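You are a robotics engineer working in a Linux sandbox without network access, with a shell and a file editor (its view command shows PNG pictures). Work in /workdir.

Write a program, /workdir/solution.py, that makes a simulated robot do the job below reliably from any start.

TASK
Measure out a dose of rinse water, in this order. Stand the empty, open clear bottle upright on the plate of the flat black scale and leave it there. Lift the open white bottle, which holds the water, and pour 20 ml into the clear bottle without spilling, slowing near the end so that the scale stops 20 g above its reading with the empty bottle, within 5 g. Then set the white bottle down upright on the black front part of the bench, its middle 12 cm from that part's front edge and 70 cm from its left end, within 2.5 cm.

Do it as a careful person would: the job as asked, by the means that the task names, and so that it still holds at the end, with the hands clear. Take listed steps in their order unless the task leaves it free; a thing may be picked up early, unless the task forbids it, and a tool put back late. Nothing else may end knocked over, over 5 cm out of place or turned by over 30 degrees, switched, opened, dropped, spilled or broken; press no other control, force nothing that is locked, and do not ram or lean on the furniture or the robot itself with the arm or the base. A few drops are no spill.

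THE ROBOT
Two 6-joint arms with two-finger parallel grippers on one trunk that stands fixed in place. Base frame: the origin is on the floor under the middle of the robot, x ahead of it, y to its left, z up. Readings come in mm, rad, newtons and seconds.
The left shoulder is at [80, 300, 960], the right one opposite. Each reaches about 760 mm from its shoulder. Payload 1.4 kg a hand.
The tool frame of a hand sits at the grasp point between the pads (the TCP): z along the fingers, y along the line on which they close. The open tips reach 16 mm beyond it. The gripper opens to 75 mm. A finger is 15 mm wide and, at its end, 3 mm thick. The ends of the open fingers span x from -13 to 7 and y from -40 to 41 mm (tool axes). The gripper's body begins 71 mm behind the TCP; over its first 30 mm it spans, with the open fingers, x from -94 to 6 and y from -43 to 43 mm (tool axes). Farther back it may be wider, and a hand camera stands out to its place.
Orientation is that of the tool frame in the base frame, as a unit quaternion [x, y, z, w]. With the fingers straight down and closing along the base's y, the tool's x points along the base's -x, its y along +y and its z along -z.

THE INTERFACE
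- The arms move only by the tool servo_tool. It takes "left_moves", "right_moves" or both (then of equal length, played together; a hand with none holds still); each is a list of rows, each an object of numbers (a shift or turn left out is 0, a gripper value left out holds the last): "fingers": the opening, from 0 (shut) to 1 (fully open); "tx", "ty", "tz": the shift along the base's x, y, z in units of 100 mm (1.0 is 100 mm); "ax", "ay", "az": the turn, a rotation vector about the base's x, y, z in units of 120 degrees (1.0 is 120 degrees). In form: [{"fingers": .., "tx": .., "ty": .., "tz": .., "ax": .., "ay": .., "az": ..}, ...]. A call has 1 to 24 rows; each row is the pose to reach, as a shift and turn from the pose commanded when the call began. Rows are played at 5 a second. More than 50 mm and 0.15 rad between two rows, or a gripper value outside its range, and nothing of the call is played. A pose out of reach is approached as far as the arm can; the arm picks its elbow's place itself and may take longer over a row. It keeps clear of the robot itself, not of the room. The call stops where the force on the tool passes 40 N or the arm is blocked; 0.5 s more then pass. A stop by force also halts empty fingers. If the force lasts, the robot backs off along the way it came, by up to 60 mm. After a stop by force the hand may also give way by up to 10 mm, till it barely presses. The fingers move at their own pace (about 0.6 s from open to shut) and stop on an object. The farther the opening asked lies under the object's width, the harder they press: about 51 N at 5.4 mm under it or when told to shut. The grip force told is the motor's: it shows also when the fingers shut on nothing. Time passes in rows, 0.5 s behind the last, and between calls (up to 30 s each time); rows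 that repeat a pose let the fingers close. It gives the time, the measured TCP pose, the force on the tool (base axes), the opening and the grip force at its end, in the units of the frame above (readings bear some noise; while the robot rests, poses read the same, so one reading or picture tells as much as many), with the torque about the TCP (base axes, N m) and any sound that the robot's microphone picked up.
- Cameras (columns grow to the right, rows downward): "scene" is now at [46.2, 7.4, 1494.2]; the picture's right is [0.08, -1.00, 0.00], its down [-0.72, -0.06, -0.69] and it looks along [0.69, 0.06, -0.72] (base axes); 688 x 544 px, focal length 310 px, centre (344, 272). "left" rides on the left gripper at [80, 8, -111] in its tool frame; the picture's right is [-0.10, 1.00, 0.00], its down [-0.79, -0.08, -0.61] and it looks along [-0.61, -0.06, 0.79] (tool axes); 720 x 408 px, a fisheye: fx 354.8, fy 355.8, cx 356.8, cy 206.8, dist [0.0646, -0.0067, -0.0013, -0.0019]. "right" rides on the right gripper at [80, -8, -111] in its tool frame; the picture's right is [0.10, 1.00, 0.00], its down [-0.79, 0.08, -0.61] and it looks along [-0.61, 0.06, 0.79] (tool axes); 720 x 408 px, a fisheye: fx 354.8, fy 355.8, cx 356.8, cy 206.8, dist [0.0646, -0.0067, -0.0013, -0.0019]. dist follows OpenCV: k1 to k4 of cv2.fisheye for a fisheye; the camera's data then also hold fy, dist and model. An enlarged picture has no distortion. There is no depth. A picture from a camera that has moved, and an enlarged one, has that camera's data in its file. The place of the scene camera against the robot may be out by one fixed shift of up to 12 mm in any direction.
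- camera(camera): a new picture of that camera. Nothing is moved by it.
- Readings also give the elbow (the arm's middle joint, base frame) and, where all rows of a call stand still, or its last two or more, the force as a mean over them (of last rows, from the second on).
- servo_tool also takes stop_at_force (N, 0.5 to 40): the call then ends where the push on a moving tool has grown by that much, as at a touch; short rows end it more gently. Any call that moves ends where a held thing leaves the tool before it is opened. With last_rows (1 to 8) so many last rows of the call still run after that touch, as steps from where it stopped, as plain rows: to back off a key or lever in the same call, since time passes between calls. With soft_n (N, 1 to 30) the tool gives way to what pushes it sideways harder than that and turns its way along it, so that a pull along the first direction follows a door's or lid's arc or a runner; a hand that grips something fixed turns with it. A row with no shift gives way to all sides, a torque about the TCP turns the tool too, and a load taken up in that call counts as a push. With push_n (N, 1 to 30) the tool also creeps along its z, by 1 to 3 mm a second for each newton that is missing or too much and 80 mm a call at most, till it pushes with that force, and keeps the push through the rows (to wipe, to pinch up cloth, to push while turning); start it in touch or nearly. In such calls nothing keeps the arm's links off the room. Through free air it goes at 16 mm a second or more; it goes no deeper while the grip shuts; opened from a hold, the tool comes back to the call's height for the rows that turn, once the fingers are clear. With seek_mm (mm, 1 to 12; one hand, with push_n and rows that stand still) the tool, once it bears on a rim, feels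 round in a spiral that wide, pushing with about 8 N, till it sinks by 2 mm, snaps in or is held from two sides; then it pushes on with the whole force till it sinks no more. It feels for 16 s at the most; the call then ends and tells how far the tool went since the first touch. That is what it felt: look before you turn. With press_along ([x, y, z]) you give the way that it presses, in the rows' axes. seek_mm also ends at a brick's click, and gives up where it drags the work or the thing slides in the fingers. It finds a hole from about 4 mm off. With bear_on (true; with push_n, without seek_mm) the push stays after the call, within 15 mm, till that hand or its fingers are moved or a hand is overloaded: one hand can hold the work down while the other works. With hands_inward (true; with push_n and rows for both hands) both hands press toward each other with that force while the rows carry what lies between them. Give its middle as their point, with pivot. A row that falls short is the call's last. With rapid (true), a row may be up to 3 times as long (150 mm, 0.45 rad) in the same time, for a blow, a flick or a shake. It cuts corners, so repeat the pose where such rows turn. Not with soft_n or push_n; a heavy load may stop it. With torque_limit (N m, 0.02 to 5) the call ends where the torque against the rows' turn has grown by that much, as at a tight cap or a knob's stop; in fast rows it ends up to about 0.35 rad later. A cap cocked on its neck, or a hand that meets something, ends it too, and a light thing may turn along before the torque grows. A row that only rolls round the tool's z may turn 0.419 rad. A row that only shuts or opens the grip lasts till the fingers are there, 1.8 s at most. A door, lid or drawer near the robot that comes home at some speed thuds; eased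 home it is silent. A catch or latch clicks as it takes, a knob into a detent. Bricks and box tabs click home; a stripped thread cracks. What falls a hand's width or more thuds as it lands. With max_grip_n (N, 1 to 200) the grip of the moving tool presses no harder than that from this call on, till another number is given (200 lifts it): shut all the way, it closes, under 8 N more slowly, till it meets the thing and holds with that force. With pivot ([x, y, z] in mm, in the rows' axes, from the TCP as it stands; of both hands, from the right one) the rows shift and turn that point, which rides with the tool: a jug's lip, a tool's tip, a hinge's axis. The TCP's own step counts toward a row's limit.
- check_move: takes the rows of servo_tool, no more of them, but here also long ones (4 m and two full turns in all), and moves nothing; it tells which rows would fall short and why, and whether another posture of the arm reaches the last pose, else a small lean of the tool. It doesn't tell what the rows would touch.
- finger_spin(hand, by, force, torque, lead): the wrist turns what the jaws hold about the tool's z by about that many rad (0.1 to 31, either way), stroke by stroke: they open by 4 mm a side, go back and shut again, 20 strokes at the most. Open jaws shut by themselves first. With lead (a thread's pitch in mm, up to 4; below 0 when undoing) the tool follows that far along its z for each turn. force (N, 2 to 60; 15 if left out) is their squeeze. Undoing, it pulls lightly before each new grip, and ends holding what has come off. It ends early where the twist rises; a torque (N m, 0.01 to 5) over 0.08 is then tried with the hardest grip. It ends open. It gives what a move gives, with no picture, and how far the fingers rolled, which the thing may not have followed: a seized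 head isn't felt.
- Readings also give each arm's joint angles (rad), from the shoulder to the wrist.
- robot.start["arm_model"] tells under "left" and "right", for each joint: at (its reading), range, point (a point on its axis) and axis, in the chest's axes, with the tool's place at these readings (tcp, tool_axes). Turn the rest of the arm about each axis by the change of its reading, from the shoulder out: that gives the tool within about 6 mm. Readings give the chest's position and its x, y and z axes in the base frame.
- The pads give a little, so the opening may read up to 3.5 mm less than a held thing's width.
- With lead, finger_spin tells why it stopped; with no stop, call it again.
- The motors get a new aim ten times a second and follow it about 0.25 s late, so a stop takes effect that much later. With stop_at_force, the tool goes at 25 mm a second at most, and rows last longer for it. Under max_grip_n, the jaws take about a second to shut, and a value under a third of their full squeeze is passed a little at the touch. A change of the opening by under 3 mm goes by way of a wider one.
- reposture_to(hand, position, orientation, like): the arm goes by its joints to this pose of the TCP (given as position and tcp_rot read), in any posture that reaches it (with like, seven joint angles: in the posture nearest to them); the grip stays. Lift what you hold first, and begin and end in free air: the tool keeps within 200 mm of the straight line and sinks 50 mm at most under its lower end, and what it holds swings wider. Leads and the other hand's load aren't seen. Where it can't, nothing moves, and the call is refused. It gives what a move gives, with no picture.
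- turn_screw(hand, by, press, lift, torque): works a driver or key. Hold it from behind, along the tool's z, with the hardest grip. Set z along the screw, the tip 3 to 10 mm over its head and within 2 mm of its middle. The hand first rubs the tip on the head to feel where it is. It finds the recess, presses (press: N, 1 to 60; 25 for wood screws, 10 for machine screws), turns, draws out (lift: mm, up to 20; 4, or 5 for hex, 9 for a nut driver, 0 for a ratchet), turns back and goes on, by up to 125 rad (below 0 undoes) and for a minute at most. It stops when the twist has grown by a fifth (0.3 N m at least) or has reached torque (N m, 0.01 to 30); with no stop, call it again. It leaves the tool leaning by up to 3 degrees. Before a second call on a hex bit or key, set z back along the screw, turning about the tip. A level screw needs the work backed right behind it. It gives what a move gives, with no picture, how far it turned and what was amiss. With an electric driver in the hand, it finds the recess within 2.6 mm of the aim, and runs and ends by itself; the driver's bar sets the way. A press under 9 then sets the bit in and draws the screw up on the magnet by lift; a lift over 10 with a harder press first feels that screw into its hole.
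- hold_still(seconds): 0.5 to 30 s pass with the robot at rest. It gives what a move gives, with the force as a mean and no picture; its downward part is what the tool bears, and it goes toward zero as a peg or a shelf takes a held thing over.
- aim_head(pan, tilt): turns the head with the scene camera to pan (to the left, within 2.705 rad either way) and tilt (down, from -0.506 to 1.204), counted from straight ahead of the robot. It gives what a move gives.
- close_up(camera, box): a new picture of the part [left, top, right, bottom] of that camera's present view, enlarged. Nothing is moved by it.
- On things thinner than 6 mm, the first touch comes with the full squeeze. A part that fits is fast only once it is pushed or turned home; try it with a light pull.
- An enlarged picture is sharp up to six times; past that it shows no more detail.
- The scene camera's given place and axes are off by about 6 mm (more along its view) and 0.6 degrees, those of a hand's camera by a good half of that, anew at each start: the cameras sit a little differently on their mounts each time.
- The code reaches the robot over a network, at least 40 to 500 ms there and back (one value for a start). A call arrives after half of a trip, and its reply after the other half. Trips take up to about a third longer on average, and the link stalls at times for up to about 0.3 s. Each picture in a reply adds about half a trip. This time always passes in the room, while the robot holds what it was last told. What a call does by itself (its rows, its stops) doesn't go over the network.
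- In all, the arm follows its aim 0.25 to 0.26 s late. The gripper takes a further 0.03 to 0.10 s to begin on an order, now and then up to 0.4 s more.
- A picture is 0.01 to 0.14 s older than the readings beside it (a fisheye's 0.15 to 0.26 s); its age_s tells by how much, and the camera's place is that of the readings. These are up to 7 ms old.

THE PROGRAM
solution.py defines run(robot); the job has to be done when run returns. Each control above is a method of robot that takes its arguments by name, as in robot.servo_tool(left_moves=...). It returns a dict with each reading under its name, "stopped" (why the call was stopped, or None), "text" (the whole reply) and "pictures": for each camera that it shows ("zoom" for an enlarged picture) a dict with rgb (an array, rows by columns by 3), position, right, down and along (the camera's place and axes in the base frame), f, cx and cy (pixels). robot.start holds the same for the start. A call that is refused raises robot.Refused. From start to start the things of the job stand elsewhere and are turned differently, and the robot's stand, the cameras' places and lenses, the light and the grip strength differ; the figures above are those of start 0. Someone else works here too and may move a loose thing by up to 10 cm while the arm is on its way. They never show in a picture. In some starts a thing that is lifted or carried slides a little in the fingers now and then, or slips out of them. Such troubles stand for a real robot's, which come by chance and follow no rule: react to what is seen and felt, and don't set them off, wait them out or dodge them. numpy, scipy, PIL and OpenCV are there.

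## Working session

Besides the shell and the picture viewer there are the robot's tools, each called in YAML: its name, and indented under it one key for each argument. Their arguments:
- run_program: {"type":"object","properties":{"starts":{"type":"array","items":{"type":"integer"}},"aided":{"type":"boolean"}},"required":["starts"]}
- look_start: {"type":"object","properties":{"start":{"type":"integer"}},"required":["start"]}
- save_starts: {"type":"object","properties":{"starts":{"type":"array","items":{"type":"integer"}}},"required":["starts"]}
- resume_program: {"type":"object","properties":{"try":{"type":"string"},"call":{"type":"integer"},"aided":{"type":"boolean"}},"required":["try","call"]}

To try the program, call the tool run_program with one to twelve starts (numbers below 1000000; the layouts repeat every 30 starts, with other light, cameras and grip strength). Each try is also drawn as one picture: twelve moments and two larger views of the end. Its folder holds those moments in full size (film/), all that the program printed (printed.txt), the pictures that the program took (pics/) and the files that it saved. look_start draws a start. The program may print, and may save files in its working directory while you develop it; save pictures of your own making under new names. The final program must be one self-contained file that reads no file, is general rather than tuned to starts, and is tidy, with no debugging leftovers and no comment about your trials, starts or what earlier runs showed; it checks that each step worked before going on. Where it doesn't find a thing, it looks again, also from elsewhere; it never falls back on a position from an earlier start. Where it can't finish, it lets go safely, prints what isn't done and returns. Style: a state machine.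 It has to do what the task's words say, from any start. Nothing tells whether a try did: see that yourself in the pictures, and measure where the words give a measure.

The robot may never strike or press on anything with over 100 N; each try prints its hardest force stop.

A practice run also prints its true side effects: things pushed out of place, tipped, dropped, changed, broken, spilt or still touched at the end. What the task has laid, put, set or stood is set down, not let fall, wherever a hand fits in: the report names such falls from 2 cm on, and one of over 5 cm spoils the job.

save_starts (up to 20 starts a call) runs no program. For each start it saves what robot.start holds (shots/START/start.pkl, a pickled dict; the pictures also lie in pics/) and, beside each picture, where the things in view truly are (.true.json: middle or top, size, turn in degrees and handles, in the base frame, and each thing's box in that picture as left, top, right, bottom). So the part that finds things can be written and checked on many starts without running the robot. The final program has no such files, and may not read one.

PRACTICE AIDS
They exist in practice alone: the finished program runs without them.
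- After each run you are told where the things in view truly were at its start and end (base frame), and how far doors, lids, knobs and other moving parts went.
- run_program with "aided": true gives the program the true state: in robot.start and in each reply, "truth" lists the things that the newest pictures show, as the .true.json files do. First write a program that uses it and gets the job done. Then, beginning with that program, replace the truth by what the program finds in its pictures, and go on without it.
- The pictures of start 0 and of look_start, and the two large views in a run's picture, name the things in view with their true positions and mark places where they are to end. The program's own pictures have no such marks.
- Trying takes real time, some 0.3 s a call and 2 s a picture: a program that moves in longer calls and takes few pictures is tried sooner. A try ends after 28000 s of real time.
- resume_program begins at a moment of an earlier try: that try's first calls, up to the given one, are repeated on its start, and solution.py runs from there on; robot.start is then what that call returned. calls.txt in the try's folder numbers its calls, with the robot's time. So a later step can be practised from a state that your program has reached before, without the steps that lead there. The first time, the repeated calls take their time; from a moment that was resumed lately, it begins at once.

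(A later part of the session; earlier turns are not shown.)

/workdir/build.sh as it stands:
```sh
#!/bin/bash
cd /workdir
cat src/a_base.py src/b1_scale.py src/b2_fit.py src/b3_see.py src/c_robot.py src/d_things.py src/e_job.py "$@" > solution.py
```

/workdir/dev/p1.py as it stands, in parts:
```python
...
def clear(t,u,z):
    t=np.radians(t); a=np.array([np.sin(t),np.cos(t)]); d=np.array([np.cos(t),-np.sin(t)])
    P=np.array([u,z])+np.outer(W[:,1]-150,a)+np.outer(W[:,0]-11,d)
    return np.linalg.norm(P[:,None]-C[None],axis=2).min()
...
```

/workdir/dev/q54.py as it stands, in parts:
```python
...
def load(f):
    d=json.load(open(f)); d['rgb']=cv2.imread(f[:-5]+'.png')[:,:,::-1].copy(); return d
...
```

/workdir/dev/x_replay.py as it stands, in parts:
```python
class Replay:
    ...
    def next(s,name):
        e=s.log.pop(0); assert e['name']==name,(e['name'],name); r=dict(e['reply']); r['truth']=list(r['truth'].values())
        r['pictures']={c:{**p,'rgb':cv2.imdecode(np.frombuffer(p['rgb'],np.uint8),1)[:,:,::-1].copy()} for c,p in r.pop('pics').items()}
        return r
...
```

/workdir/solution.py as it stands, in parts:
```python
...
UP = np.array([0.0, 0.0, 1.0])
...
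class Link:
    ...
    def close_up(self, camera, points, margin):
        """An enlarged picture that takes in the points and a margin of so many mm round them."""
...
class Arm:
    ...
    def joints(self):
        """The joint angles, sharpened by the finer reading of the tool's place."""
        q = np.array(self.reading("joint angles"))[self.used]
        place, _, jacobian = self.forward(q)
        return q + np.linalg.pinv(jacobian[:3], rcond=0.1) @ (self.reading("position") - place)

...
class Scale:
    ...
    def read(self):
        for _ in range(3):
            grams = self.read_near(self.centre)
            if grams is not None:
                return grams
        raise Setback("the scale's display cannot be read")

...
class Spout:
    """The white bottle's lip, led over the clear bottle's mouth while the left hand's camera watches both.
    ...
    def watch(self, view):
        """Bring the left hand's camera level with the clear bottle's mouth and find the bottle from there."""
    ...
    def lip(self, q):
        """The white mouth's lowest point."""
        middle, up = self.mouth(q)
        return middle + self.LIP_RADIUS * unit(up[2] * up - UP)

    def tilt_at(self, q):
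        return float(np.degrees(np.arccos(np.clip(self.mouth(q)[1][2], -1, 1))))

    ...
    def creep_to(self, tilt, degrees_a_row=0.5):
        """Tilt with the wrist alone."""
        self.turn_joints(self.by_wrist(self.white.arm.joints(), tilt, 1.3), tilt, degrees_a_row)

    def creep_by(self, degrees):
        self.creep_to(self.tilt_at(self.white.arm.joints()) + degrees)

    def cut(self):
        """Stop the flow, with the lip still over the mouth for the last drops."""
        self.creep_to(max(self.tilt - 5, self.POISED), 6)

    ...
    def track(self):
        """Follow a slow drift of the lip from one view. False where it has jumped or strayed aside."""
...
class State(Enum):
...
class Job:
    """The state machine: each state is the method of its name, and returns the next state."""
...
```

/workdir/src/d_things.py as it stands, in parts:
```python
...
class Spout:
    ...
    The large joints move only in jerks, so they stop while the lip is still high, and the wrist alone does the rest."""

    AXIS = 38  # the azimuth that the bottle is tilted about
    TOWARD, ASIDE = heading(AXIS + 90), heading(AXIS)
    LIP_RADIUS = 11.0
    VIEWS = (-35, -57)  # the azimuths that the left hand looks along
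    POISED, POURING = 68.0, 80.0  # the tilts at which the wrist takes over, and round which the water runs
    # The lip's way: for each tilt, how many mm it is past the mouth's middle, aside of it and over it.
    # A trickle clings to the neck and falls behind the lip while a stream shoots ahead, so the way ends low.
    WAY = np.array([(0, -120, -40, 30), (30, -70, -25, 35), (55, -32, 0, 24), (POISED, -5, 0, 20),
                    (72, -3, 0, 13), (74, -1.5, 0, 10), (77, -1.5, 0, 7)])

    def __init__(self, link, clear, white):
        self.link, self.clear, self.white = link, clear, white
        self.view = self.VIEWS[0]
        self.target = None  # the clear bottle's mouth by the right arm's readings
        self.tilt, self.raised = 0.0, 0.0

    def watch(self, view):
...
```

View /workdir/v/a.png

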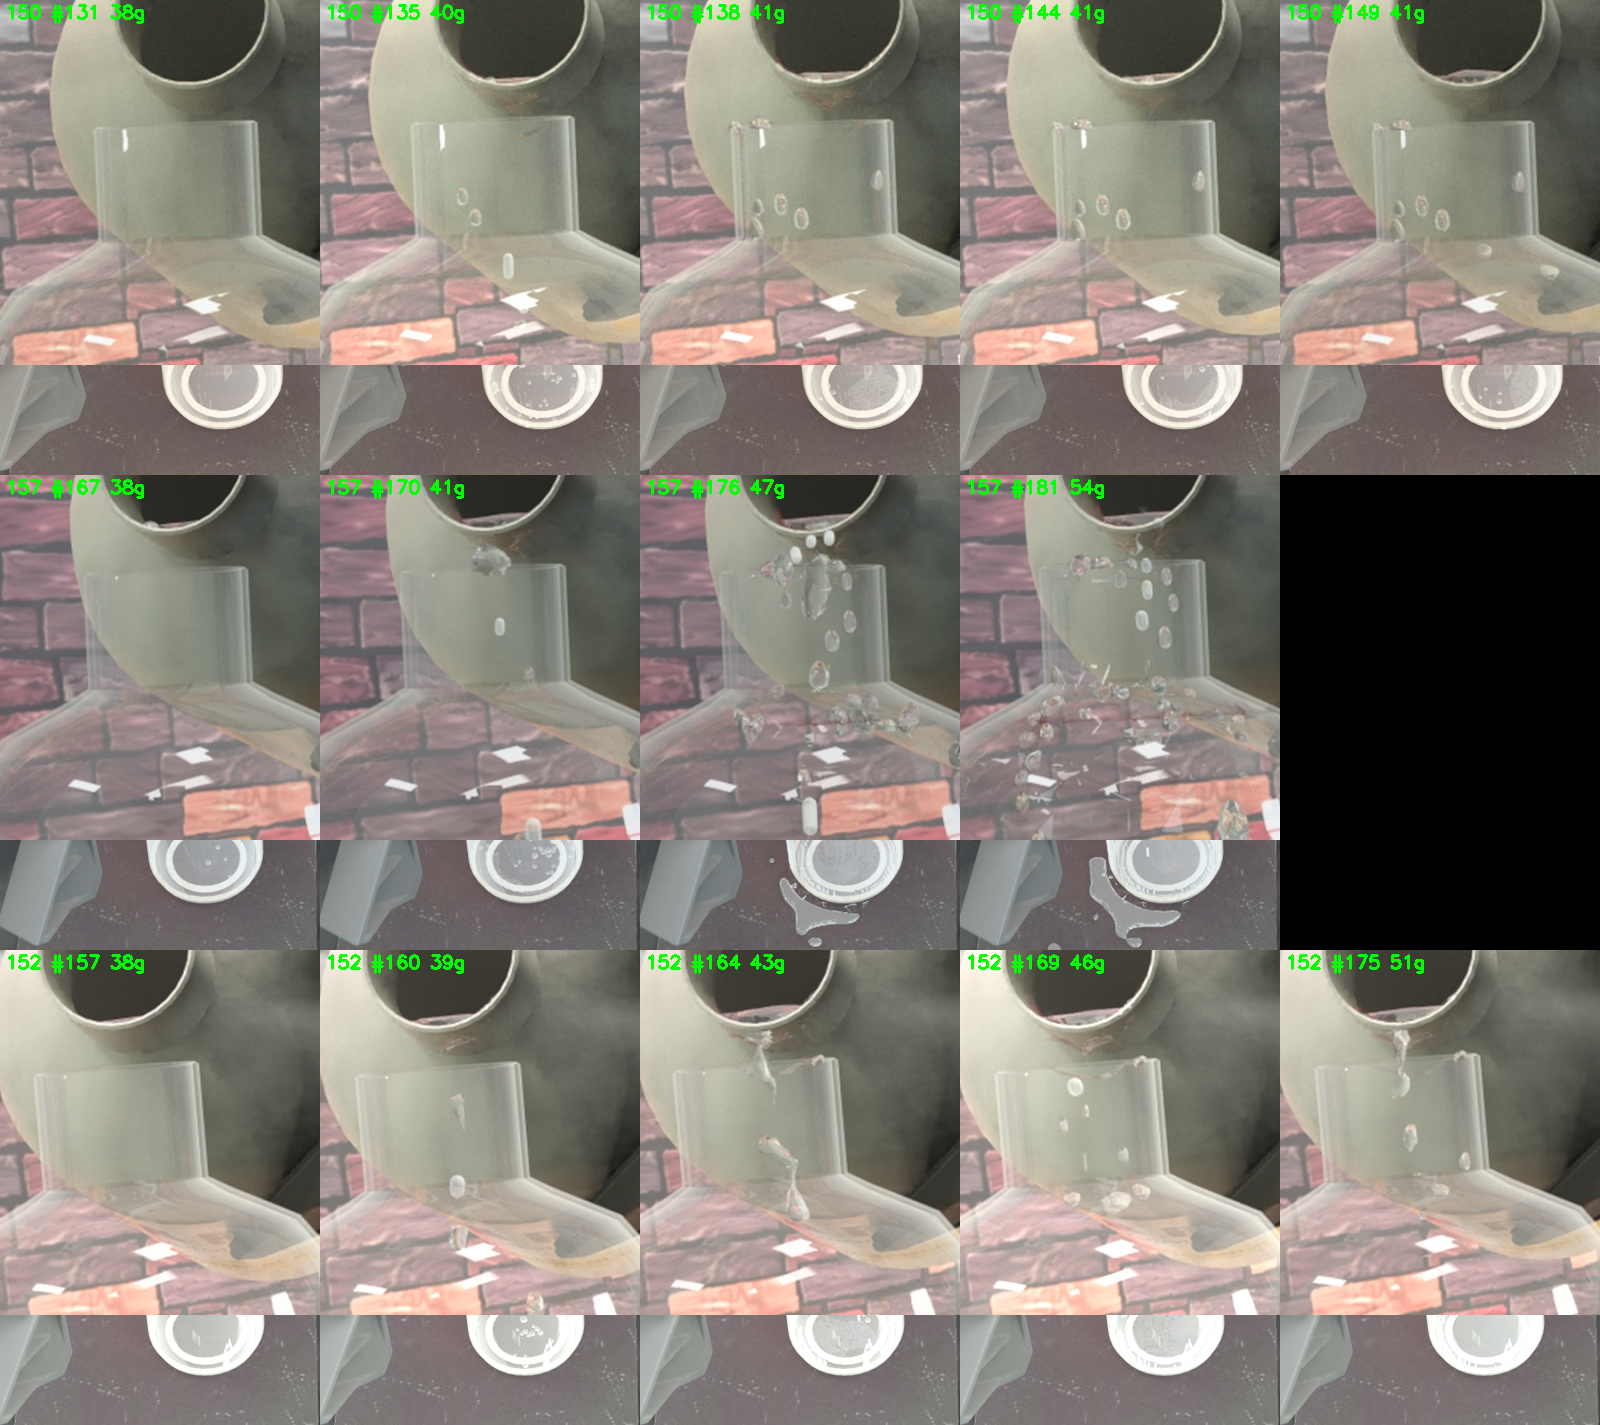

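```bash
cd /workdir; cat > dev/x_side.py <<'EOF'


# ---- dev: watch the stream from the side
import pickle
Spout.WAY=np.array([(0, -120, -40, 30), (30, -70, -25, 35), (55, -32, 0, 24), (68, -5, 0, 20),(72, -3, 0, 14), (74, -2, 0, 12), (77, -2, 0, 10)])
def pour(self):
    s=self.spout; log=[]
    s.creep_to(72); s.track(); s.creep_to(74); s.track()
    for view in (-15,5): s.watch(view)
    mouth=self.clear.foot+self.clear.offset+self.clear.shape.height*UP
    def shot():
        p=self.link.close_up('left',mouth+3*UP,27)
        log.append(dict(t=self.link.readings['clock'],tilt=s.tilt_at(s.white.arm.joints()),g=self.poured,lip=s.lip(s.white.arm.joints())-s.target,mouth=mouth,origin=p.origin,axes=p.axes,focal=p.focal,centre=p.centre,rgb=cv2.imencode('.jpg',np.ascontiguousarray(p.rgb[:,:,::-1]),[cv2.IMWRITE_JPEG_QUALITY,95])[1].tobytes()))
    shot(); k=0
    while self.poured<45 and s.tilt<88:
        s.creep_by(0.35 if self.poured<30 else 0.6)
        for _ in range(6 if self.poured>0 else 2): shot()
        self.poured=self.scale.read()-self.empty; print(round(s.tilt_at(s.white.arm.joints()),2),self.poured,len(log))
    s.cut()
    for _ in range(4): shot()
    pickle.dump(log,open('side.pkl','wb'))
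    self.link.close_up('scene',self.clear.foot,90)
    return State.DONE
Job.pour=pour
EOF
./build.sh dev/x_side.py; tail -2 solution.py
```

```text
    return State.DONE
Job.pour=pour
```

run_program:
  starts: [157,150]
  aided: true

```text
start 157: the program ran to its end; ended at 2639 s after 1446 calls; force stops 0; side effects: none; picture: runs/030_start157/film.png
truly, at the start (base frame, mm): clear spray bottle middle [614.0, 273.0, 850.0], turned 132.0 degrees; parcel scale pan top [625.0, 70.0, 778.0], turned -90.0 degrees; alcohol refill bottle middle [635.0, -135.0, 835.0], turned -179.0 degrees; repair bench top [840.0, -40.0, 760.0], turned -90.0 degrees; red refill cap middle [600.0, -250.0, 768.0], turned -90.0 degrees; parcel scale tare button middle [521.0, 15.0, 779.0], slid to -0.0 (shut 0.0, open 2.0); parcel scale middle [607.0, 70.0, 769.0], turned -90.0 degrees; red socket switch middle [750.0, 303.0, 798.0], turned to -12.0 degrees (shut -12.0, open 12.0); spray button middle [676.0, 528.0, 776.0], slid to -0.0 (shut 0.0, open 5.0); white phone frame middle [777.0, -319.0, 764.0], turned -63.0 degrees; white spray head middle [777.0, 559.0, 776.0], turned -73.0 degrees; steel screw tray middle [782.0, 120.0, 766.0], turned -86.0 degrees; main circuit board middle [791.0, -468.0, 761.0], turned -91.0 degrees
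truly, at the end (base frame, mm): clear spray bottle middle [598.0, 49.0, 868.0], turned 100.0 degrees; parcel scale pan top [625.0, 70.0, 778.0], turned -90.0 degrees; alcohol refill bottle middle [683.0, -99.0, 835.0], turned 178.0 degrees; repair bench top [840.0, -40.0, 760.0], turned -90.0 degrees
truly, parts that move: parcel scale tare button slides from 0 (shut) to 2 (open) mm: -0 at the start, -0 to -0 on the way, -0 at the end; red socket switch turns from -12 (shut) to 12 (open) degrees: -12 at the start, -12 to -12 on the way, -12 at the end; spray button slides from 0 (shut) to 5 (open) mm: -0 at the start, -0 to -0 on the way, -0 at the end
POUR: the scale's display cannot be read
POUR: the scale's display cannot be read
POUR: the scale's display cannot be read
POUR: the scale's display cannot be read
POUR: the scale's display cannot be read
BRING: the left hand does not see the clear bottle where it should be
BRING: the left hand does not see the clear bottle where it should be
BRING: the left hand does not see the clear bottle where it should be
BRING: the left hand does not see the clear bottle where it should be
BRING: the left hand does not see the clear bottle where it should be
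BRING: the left hand does not see the clear bottle where it should be
BRING: the left hand does not see the clear bottle where it should be
BRING: the left hand does not see the clear bottle where it should be
BRING: the left hand does not see the clear bottle where it should be
BRING: the left hand does not see the clear bottle where it should be
BRING: the left hand does not see the clear bottle where it should be
BRING: the left hand does not see the clear bottle where it should be
BRING: the left hand does not see the clear bottle where it should be
BRING: the left hand does not see the clear bottle where it should be
BRING: the left hand does not see the clear bottle where it should be
BRING: the left hand does not see the clear bottle where it should be
Not done: pour the dose, set the white bottle down at its goal

start 150: the program ran to its end; ended at 3222 s after 1792 calls; force stops 0; side effects: none; picture: runs/030_start150/film.png
truly, at the start (base frame, mm): clear spray bottle middle [614.0, 260.0, 850.0], turned 114.0 degrees; parcel scale pan top [618.0, 93.0, 778.0], turned -90.0 degrees; alcohol refill bottle middle [645.0, -118.0, 835.0], turned 24.0 degrees; repair bench top [890.0, -40.0, 760.0], turned -90.0 degrees; red refill cap middle [650.0, -250.0, 768.0], turned -90.0 degrees; parcel scale tare button middle [514.0, 38.0, 779.0], slid to -0.0 (shut 0.0, open 2.0); parcel scale middle [600.0, 93.0, 769.0], turned -90.0 degrees; red socket switch middle [800.0, 303.0, 798.0], turned to -12.0 degrees (shut -12.0, open 12.0); spray button middle [726.0, 528.0, 776.0], slid to -0.0 (shut 0.0, open 5.0); steel screw tray middle [775.0, 143.0, 766.0], turned -86.0 degrees
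truly, at the end (base frame, mm): clear spray bottle middle [590.0, 63.0, 868.0], turned 88.0 degrees; parcel scale pan top [618.0, 93.0, 778.0], turned -90.0 degrees; alcohol refill bottle middle [698.0, -94.0, 835.0], turned 17.0 degrees; repair bench top [890.0, -40.0, 760.0], turned -90.0 degrees
truly, parts that move: parcel scale tare button slides from 0 (shut) to 2 (open) mm: -0 at the start, -0 to -0 on the way, -0 at the end; red socket switch turns from -12 (shut) to 12 (open) degrees: -12 at the start, -12 to -12 on the way, -12 at the end; spray button slides from 0 (shut) to 5 (open) mm: -0 at the start, -0 to -0 on the way, -0 at the end
FETCH_WHITE: the white bottle is not in the fingers
POUR: the scale's display cannot be read
POUR: the scale's display cannot be read
POUR: the scale's display cannot be read
POUR: the scale's display cannot be read
POUR: the scale's display cannot be read
POUR: the scale's display cannot be read
POUR: the scale's display cannot be read
POUR: the scale's display cannot be read
POUR: the scale's display cannot be read
POUR: the scale's display cannot be read
BRING: the right arm was stopped: stopped in row 11 (right hand): the held thing left the tool; the commanded pose is now the measured one
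POUR: the scale's display cannot be read
POUR: the scale's display cannot be read
POUR: the scale's display cannot be read
POUR: the scale's display cannot be read
POUR: the scale's display cannot be read
POUR: the scale's display cannot be read
POUR: the scale's display cannot be read
POUR: the scale's display cannot be read
POUR: the scale's display cannot be read
Not done: pour the dose, set the white bottle down at its goal
```

```bash
cd /workdir; ./build.sh; python - <<'EOF'
import glob,json,cv2,numpy as np
R='runs/030_start157/pics/'
fs=sorted(glob.glob(R+'*.json'),key=lambda f:int(f.split('/')[-1].split('_')[0]))
def az(f):
    d=json.load(open(f)); return np.degrees(np.arctan2(d['along'][1],d['along'][0])),d['position'][2]
side=[i for i,f in enumerate(fs) if f.endswith('zoom.json') and az(f)[1]<1300 and az(f)[0]>-10]
a=fs[side[0]]; b=next(f for f in fs[side[0]:] if f.endswith('zoom.json') and az(f)[1]>1300)
lefts=[f for f in fs if f.endswith('left.json')]
print(a,b,lefts[-2:],len(fs))
def tile(f,w,h): return cv2.resize(cv2.imread(f[:-5]+'.png'),(w,h),interpolation=cv2.INTER_AREA)
cv2.imwrite('v/a.png',np.vstack([np.hstack([tile(a,720,600)[::-1,::-1],tile(b,720,600)]),np.hstack([tile(f,720,408)[::-1,::-1] for f in lefts[-2:]])]))
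EOF
```

```text
runs/030_start157/pics/130_zoom.json runs/030_start157/pics/135_zoom.json ['runs/030_start157/pics/1486_left.json', 'runs/030_start157/pics/1489_left.json'] 550
```

View /workdir/v/a.png

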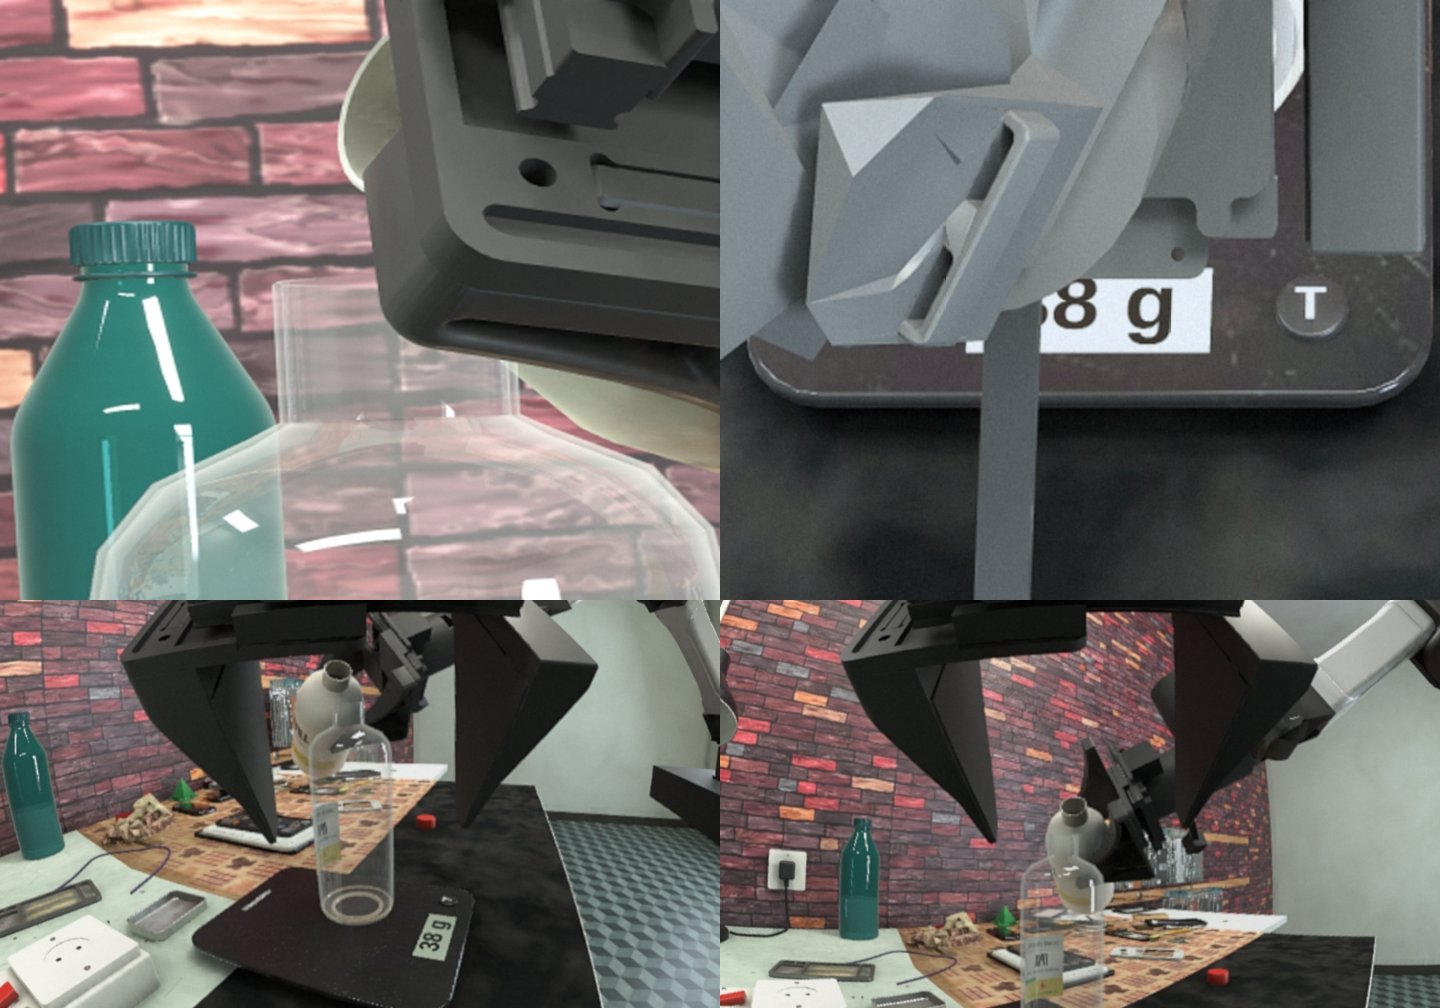

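```bash
cd /workdir; python - <<'EOF'
import glob,json,cv2,numpy as np
np.set_printoptions(precision=1,suppress=True,linewidth=200)
R='runs/030_start157/pics/'
fs=sorted(glob.glob(R+'*_left.json'),key=lambda f:int(f.split('/')[-1].split('_')[0]))
print(len(fs))
for f in fs[:32]+fs[32:-12][::1][:30]+fs[-12:]:
    d=json.load(open(f)); a=np.array(d['along']); r=np.array(d['right'])
    print(f.split('/')[-1][:-10],np.array(d['position']),'az %.1f pitch %.1f roll %.1f'%(np.degrees(np.arctan2(a[1],a[0])),np.degrees(np.arcsin(-a[2])),np.degrees(np.arcsin(r[2]))))
EOF
```

```text
117
000 [ 315.3  309.  1003.2] az -6.2 pitch 53.0 roll -0.3
016 [323.3 296.3 941.5] az -6.4 pitch 8.0 roll 4.3
018 [323.5 296.3 941.6] az -6.4 pitch 8.0 roll 4.3
021 [372.8 283.1 903.6] az -6.3 pitch 5.8 roll 9.1
023 [420.2 283.7 864.6] az -6.0 pitch 1.0 roll 9.5
026 [455.5 284.4 861.8] az -5.7 pitch 0.8 roll 9.5
028 [453.8 287.2 861.8] az -5.4 pitch 1.2 roll 9.5
055 [375.5 214.  955.4] az -37.3 pitch 6.8 roll 9.4
086 [370.7 212.  952.7] az -38.0 pitch 7.9 roll 7.3
092 [448.  285.2 949.6] az -59.9 pitch 6.8 roll 7.0
096 [371.  212.9 950.7] az -38.2 pitch 5.6 roll 5.7
103 [449.5 283.4 950.8] az -59.6 pitch 7.2 roll 7.5
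107 [371.8 214.3 950.6] az -38.5 pitch 5.5 roll 5.9
115 [447.7 282.8 949.7] az -59.7 pitch 7.1 roll 7.2
119 [370.9 213.7 949.5] az -38.1 pitch 5.2 roll 6.1
127 [325.6 123.8 949.4] az -18.0 pitch 6.4 roll 7.6
129 [320.3  73.6 950.1] az -7.9 pitch 6.5 roll 8.5
171 [339.2 222.9 960.6] az -38.2 pitch 10.3 roll 8.4
197 [369.7 206.5 951.7] az -38.6 pitch 6.7 roll 7.4
203 [457.5 285.2 954.5] az -61.7 pitch 11.4 roll 5.7
206 [369.6 217.9 941.4] az -38.6 pitch 0.2 roll 3.3
214 [453.3 284.2 959.3] az -61.6 pitch 12.2 roll 7.0
217 [372.1 219.3 940.9] az -39.4 pitch 0.2 roll 3.4
223 [453.  286.3 955.3] az -61.8 pitch 11.8 roll 7.0
227 [372.9 219.8 941.6] az -39.8 pitch 0.1 roll 3.4
235 [323.2 130.1 946.9] az -20.0 pitch 0.1 roll 8.0
237 [313.7  63.6 942.9] az -6.5 pitch 0.6 roll 10.3
277 [334.4 237.8 964.6] az -40.3 pitch 11.1 roll 6.5
301 [368.1 211.6 945.9] az -40.2 pitch 7.0 roll 6.3
307 [464.8 286.5 957.4] az -64.0 pitch 14.8 roll 4.4
310 [374.7 224.7 937.9] az -40.8 pitch -3.6 roll 2.2
317 [460.6 288.4 964.8] az -64.5 pitch 16.4 roll 5.9
320 [374.9 225.9 938. ] az -41.6 pitch -3.9 roll 2.6
327 [464.8 290.5 964.7] az -65.3 pitch 16.3 roll 5.5
330 [374.8 227.8 937.2] az -41.7 pitch -3.9 roll 2.7
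338 [324.1 141.8 949.7] az -22.3 pitch -1.5 roll 8.4
340 [311.8  60.4 936.1] az -5.7 pitch -2.8 roll 12.1
379 [331.1 252.4 961.8] az -43.0 pitch 11.6 roll 5.2
403 [371.3 218.9 946.1] az -42.5 pitch 6.7 roll 6.1
408 [474.3 295.3 958.1] az -66.7 pitch 16.6 roll 4.0
411 [378.9 231.6 936.8] az -43.2 pitch -5.3 roll 1.8
419 [473.2 292.8 965.5] az -67.7 pitch 17.3 roll 5.0
422 [377.4 233.7 936.8] az -43.0 pitch -5.3 roll 2.5
429 [326.4 149.3 948.3] az -24.0 pitch -2.6 roll 8.8
431 [310.5  59.5 934.9] az -6.7 pitch -2.5 roll 12.6
470 [332.9 259.  961.3] az -44.6 pitch 11.9 roll 4.6
494 [376.5 223.7 946.7] az -44.1 pitch 6.6 roll 5.8
499 [477.6 299.4 956.5] az -68.2 pitch 16.8 roll 3.8
502 [383.9 236.2 939.2] az -45.0 pitch -5.4 roll 1.9
508 [478.  295.9 966.9] az -68.8 pitch 17.9 roll 4.6
512 [382.1 240.6 937. ] az -44.2 pitch -5.1 roll 2.8
519 [326.5 151.1 948.1] az -24.5 pitch -2.5 roll 8.6
521 [315.2  63.9 937.9] az -7.0 pitch -2.6 roll 12.1
560 [335.7 265.3 961.5] az -45.6 pitch 12.0 roll 4.7
583 [378.  228.1 946.9] az -45.1 pitch 6.1 roll 5.4
589 [484.4 299.7 958.6] az -69.6 pitch 17.1 roll 3.4
592 [384.  238.7 935. ] az -45.3 pitch -6.1 roll 2.4
621 [336.1 246.2 983.6] az -45.2 pitch 11.5 roll 7.6
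644 [387.1 230.6 946.3] az -45.0 pitch 7.2 roll 6.6
650 [484.8 309.1 956.5] az -69.8 pitch 16.6 roll 2.6
653 [382.9 237.7 935.6] az -45.8 pitch -6.5 roll 2.0
682 [339.6 248.1 982.4] az -45.7 pitch 11.7 roll 7.8
1339 [344.9 254.2 988. ] az -47.0 pitch 12.1 roll 7.9
1362 [393.2 238.6 948.6] az -46.8 pitch 7.0 roll 6.2
1367 [491.4 308.8 957. ] az -71.9 pitch 17.1 roll 3.0
1370 [388.9 245.9 935. ] az -47.4 pitch -6.4 roll 2.6
1398 [346.7 252.2 988.8] az -47.0 pitch 11.8 roll 8.4
1421 [395.1 239.5 947.6] az -47.2 pitch 7.3 roll 6.2
1426 [493.3 312.5 955.7] az -72.2 pitch 16.3 roll 3.2
1429 [388.4 243.7 934.7] az -47.5 pitch -6.8 roll 2.2
1458 [347.7 252.5 988.3] az -47.1 pitch 12.0 roll 8.0
1481 [391.8 242.9 946.6] az -47.1 pitch 7.1 roll 6.6
1486 [493.7 312.4 955.3] az -72.2 pitch 16.4 roll 2.6
1489 [388.9 245.1 934.6] az -47.5 pitch -6.9 roll 2.5
```

```bash
cd /workdir; python - <<'EOF'
def sub(f,a,b):
    s=open(f).read(); assert s.count(a)==1,(f,a); open(f,'w').write(s.replace(a,b))
sub('src/d_things.py','(72, -3, 0, 13), (74, -1.5, 0, 10), (77, -1.5, 0, 7)])','(72, -4, 0, 13), (74, -4, 0, 9), (76, -4, 0, 6)])')
sub('src/d_things.py','''    # A trickle clings to the neck and falls behind the lip while a stream shoots ahead, so the way ends low.
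''','''    # A trickle falls a little behind the lip while a stream shoots well ahead, so the way ends low and short.
''')
import pickle,glob
for f in sorted(glob.glob('v/lip_029*.pkl')):
    g=[o['g'] for o in pickle.load(open(f,'rb')) if o.get('g')]
    i=next(i for i,x in enumerate(g) if x>38); print(f[6:-4],*g[i:-6][-22:])
EOF
./build.sh; tail -2 solution.py; grep -n "gap" dev/mock.py | cut -c1-260; timeout 200 python dev/mock.py 2 0 0 1 8 28 2>&1 | tail
```

```text
029_start148 40 43 44 47 48 52 53 55 56 56 56
029_start149 39 40 40 41 41 41 41 44 46 51 52 56 56 56
029_start150 40 41 41 41 41 41 41 43 44 49 51 55 56 56 56
029_start151 43 44 47 48 51 52 55 56 56 56
029_start152 39 43 44 46 47 51 52 58 59 59
029_start153 41 42 45 46 49 50 54 55 58 57 57
029_start154 40 44 45 49 50 53 54 57 57 57
029_start155 40 44 45 48 49 53 54 58 58 58
029_start156 42 43 46 47 53 56 56 56
029_start157 41 42 47 49 54 56 56 56
029_start158 41 42 45 45 49 50 54 55 58 58 58
029_start159 41 43 49 50 52 53 58 58 58
def run(robot):
    Job(robot).run()
16:        s.off={h:rng.normal(0,5,3) for h in s.q}; s.shift=rng.normal(0,4,3); s.clock=0; s.water=0; s.cmd=dict(s.q); s.notes=[]; s.lip=[]; s.gap=1e9; s.pics=0; s.move=move; s.moved=set(); s.miss=0
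66:                    if z<S.height+5: s.gap=min(s.gap,rad-np.interp(z,S.profile[:,1],S.profile[:,0]))
96:        print(n,f'{m.clock:.0f}s {m.pics}p water {m.water:.1f} goal {np.linalg.norm(m.B["right"][0]-m.goal):.0f} gap {m.gap:.1f} lip',lip.mean(0),'%.1f'%np.linalg.norm(lip[:,:2],axis=1).max(),'; '.join(notes),'|',' / '.join(out.getvalue().splitlines()[:-1] 
0 260s 92p water 18.3 goal 1 gap 4.5 lip [ 3.1 -3.8  5.6] 5.0  | 
1 264s 94p water 18.2 goal 6 gap 3.9 lip [ 3.4 -2.2  5.5] 4.1  | 
8 264s 93p water 18.8 goal 4 gap 3.8 lip [ 3.6 -3.6  5.6] 5.2  | 
28 264s 93p water 19.4 goal 7 gap 4.3 lip [ 1.7 -4.7  5.6] 5.1  | 
```

```bash
cd /workdir && ./build.sh && wc -l solution.py && python -c "import ast;ast.parse(open('solution.py').read())" && ls runs | tail -5 && cat src/e_job.py
```

```text
1328 solution.py
029_start157
029_start158
029_start159
030_start150
030_start157


# ---------------------------------------------------------------- the job

class State(Enum):
    SURVEY = auto()
    FETCH_CLEAR = auto()
    PLACE_CLEAR = auto()
    TARE = auto()
    FETCH_WHITE = auto()
    BRING = auto()
    AIM = auto()
    POUR = auto()
    WEIGH = auto()
    PLACE_WHITE = auto()
    RECOVER = auto()
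    DONE = auto()


class Job:
    """The state machine: each state is the method of its name, and returns the next state."""

    MAX_SETBACKS = 20
    HEAD_POSES = ((0.0, 0.9), (0.2, 0.75), (-0.2, 0.75), (0.0, 1.05))
    LOADED = 15  # grams from which something stands on the plate
    DRY_TILT, LAST_TILT = 74.0, 92.0  # degrees at which no water runs yet, and beyond which none is tried for
    GRAMS_A_DEGREE = 12.0
    FLOW_SECONDS = 5.0  # at a fixed tilt the flow dies down within about this time

    def __init__(self, robot):
        self.link = Link(robot)
        self.scale = Scale(self.link)
        self.clear = Bottle(self.link, "clear bottle", CLEAR_BOTTLE, "left",
                            grip_height=110, pitch=35, short=0, squeeze=20, weight=0.37)
        self.white = Bottle(self.link, "white bottle", WHITE_BOTTLE, "right",
                            grip_height=76, pitch=18, short=4, squeeze=45, weight=2.85)
        self.spout = Spout(self.link, self.clear, self.white)
        self.goal = self.empty = None
        self.poured, self.dosed = 0.0, False
        self.first_tilt = self.DRY_TILT
        self.setbacks = 0

    def run(self):
        state = State.SURVEY
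        while state is not State.DONE:
            try:
                state = getattr(self, state.name.lower())()
            except (Setback, Failure) as problem:
                print(f"{state.name}: {problem}")
                self.setbacks += 1
                if isinstance(problem, Failure) or self.setbacks > self.MAX_SETBACKS:
                    return self.give_up()
                state = State.RECOVER
        print(f"Poured {self.poured:.0f} g; the white bottle stands {self.off_goal():.0f} mm from its goal.")
        if abs(self.poured - DOSE) > DOSE_TOLERANCE:
            print("Not done: the dose is not within its tolerance.")

    def off_goal(self):
        return np.linalg.norm(self.white.foot - self.goal)

    def survey(self):
        """Look at everything with the hands out of the way, and decide what is left to do."""
        for arm in self.link.arms.values():
            arm.park()
        loaded = self.look_around()
        if not loaded or np.linalg.norm(self.clear.foot - self.scale.spot()) > 45:
            return State.FETCH_CLEAR
        if not self.dosed:
            return State.TARE
        self.poured = self.scale.read_at_rest() - self.empty
        if self.off_goal() > 12:
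            self.check_progress("the white bottle stands off its goal")
            return State.FETCH_WHITE
        return State.DONE

    def check_progress(self, problem):
        print(problem)
        self.setbacks += 1
        if self.setbacks > self.MAX_SETBACKS:
            raise Failure(problem)

    def look_around(self):
        """Find the things from one pose of the head after another."""
        for pan, tilt in 2 * self.HEAD_POSES:
            self.link.call("aim_head", pan=pan, tilt=tilt)
            try:
                return self.find_things()
            except Setback as problem:
                missing = problem
        raise Failure(f"{missing}, from any view")

    def find_things(self):
        """Find the goal, the scale and both bottles; tell whether the clear one is on the plate."""
        picture = self.link.look("scene")
        self.goal = find_goal(picture)
        if self.goal is None:
            raise Setback("the bench's edges are not to be seen")
        self.scale.find(picture)
        loaded = self.scale.read() >= self.LOADED
        beside = self.scale.spot() * [1, 1, 0] + BENCH_Z * UP
        right, left = [beside + (0, y, 0) for y in (-180, -330)], [beside + (0, y, 0) for y in (210, 360)]
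        # The two outlines are much alike, so the bottle that is found first is hidden from the other's search.
        if loaded:
            self.search(self.clear, [self.scale.spot()], 35)
            self.search(self.white, right, 85, self.clear)
        else:
            self.search(self.white, right, 85)
            self.search(self.clear, left, 85, self.white)
        return loaded

    def search(self, bottle, middles, spread, other=None):
        for look in (bottle.look_for, bottle.scout):
            for middle in middles:
                foot = look(middle, spread, other)
                if foot is not None:
                    bottle.foot = foot
                    return
        raise Setback(f"the {bottle.name} is not to be seen")

    def fetch_clear(self):
        self.clear.pick_up()
        return State.PLACE_CLEAR

    def place_clear(self):
        for _ in range(3):
            self.scale.read()
            spot = self.scale.spot()
            self.clear.carry_over(spot, Spout.VIEWS[0])
            self.scale.read()
            if np.linalg.norm(self.scale.spot() - spot) < 10:
                self.clear.set_down(spot, Spout.VIEWS[0])
                return State.TARE
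        raise Setback("the scale does not stay in its place")

    def tare(self):
        """Check that the clear bottle stands on the plate, and note the reading with it empty."""
        self.spout.watch(Spout.VIEWS[0])
        grams = self.scale.read_at_rest()
        if grams < self.LOADED:
            raise Setback("the clear bottle does not weigh on the scale")
        if self.empty is None:
            self.empty = grams
        return State.FETCH_WHITE

    def fetch_white(self):
        self.white.pick_up()
        return State.PLACE_WHITE if self.dosed else State.BRING

    def bring(self):
        """Bring the white bottle to the side of the clear one, with the left hand's camera watching."""
        self.clear.confirm()
        self.spout.watch(self.spout.view)
        self.spout.bring()
        self.first_tilt = self.DRY_TILT
        return State.AIM

    def aim(self):
        """Poise it, tilted as far as no water runs, with its lip over the clear bottle's mouth."""
        for _ in range(5):
            self.spout.poise()
            self.spout.correct(self.spout.measure(6))
            if self.spout.astray() < 1.8:
                return State.POUR
        raise Setback("the white bottle's lip does not settle over the clear bottle's mouth")

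    def pour(self):
        try:
            for tilt in (self.DRY_TILT - 2, self.first_tilt):
                self.spout.creep_to(tilt)
                if not self.spout.track():
                    return State.WEIGH
            self.dose()
        finally:
            self.first_tilt = max(self.first_tilt, self.spout.tilt - 2)
            self.spout.cut()
        return State.WEIGH

    def dose(self):
        """Tilt on in small steps, smaller near the end, each only when the flow would die down short of the dose."""
        spout, history = self.spout, []
        stepped = self.link.readings["clock"]
        while True:
            self.poured = self.scale.read() - self.empty
            now = self.link.readings["clock"]
            history = [*(h for h in history[:-1] if h[0] > now - 3.5), *history[-1:], (now, self.poured)]
            rate = max(0.0, np.polyfit(*np.transpose(history), 1)[0]) if len(history) > 1 else 0.0
            if self.poured + max(0.8 * rate, 2) >= DOSE:
                return
            missing = DOSE + 2 - self.poured - rate * self.FLOW_SECONDS
            if missing < 1 or (self.poured > 2 and now - stepped < 2.5):
                self.link.wait(0.5)
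                continue
            if spout.tilt >= self.LAST_TILT:
                raise Failure("the scale shows too little water, however far the bottle is tilted")
            spout.creep_by(np.clip(missing / 2 / self.GRAMS_A_DEGREE, 0.15, 0.35))
            stepped = self.link.readings["clock"]
            if rate < 0.7 and not spout.track():
                return

    def weigh(self):
        """Let the scale come to rest, and either pour on or right the bottle."""
        at_cut, self.poured = self.poured, self.scale.read_at_rest() - self.empty
        if self.poured < DOSE - 3:
            self.check_progress("the pour was cut short")
            if at_cut > self.poured + 5:  # the bottles have touched
                self.spout.raised += 2
            self.spout.lift()
            return State.AIM
        self.dosed = True
        self.spout.draw_back()
        return State.PLACE_WHITE

    def place_white(self):
        azimuth = bearing(self.goal - self.white.arm.base)
        self.white.carry_over(self.goal, azimuth)
        self.white.set_down(self.goal, azimuth)
        return State.SURVEY

    def recover(self):
        """Right the white bottle and empty both hands."""
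        if self.spout.tilt > 0 and self.white.in_fingers():
            self.spout.draw_back()
        self.spout.tilt = 0.0
        for bottle in (self.white, self.clear):
            if bottle.held:
                bottle.put_back()
        return State.SURVEY

    def give_up(self):
        try:
            self.recover()
            for arm in self.link.arms.values():
                arm.park()
        except Setback as problem:
            print(f"The hands could not be cleared: {problem}")
        steps = ["stand the clear bottle on the scale"] * (self.empty is None) + ["pour the dose"] * (not self.dosed)
        print("Not done:", ", ".join([*steps, "set the white bottle down at its goal"]))


def run(robot):
    Job(robot).run()
```

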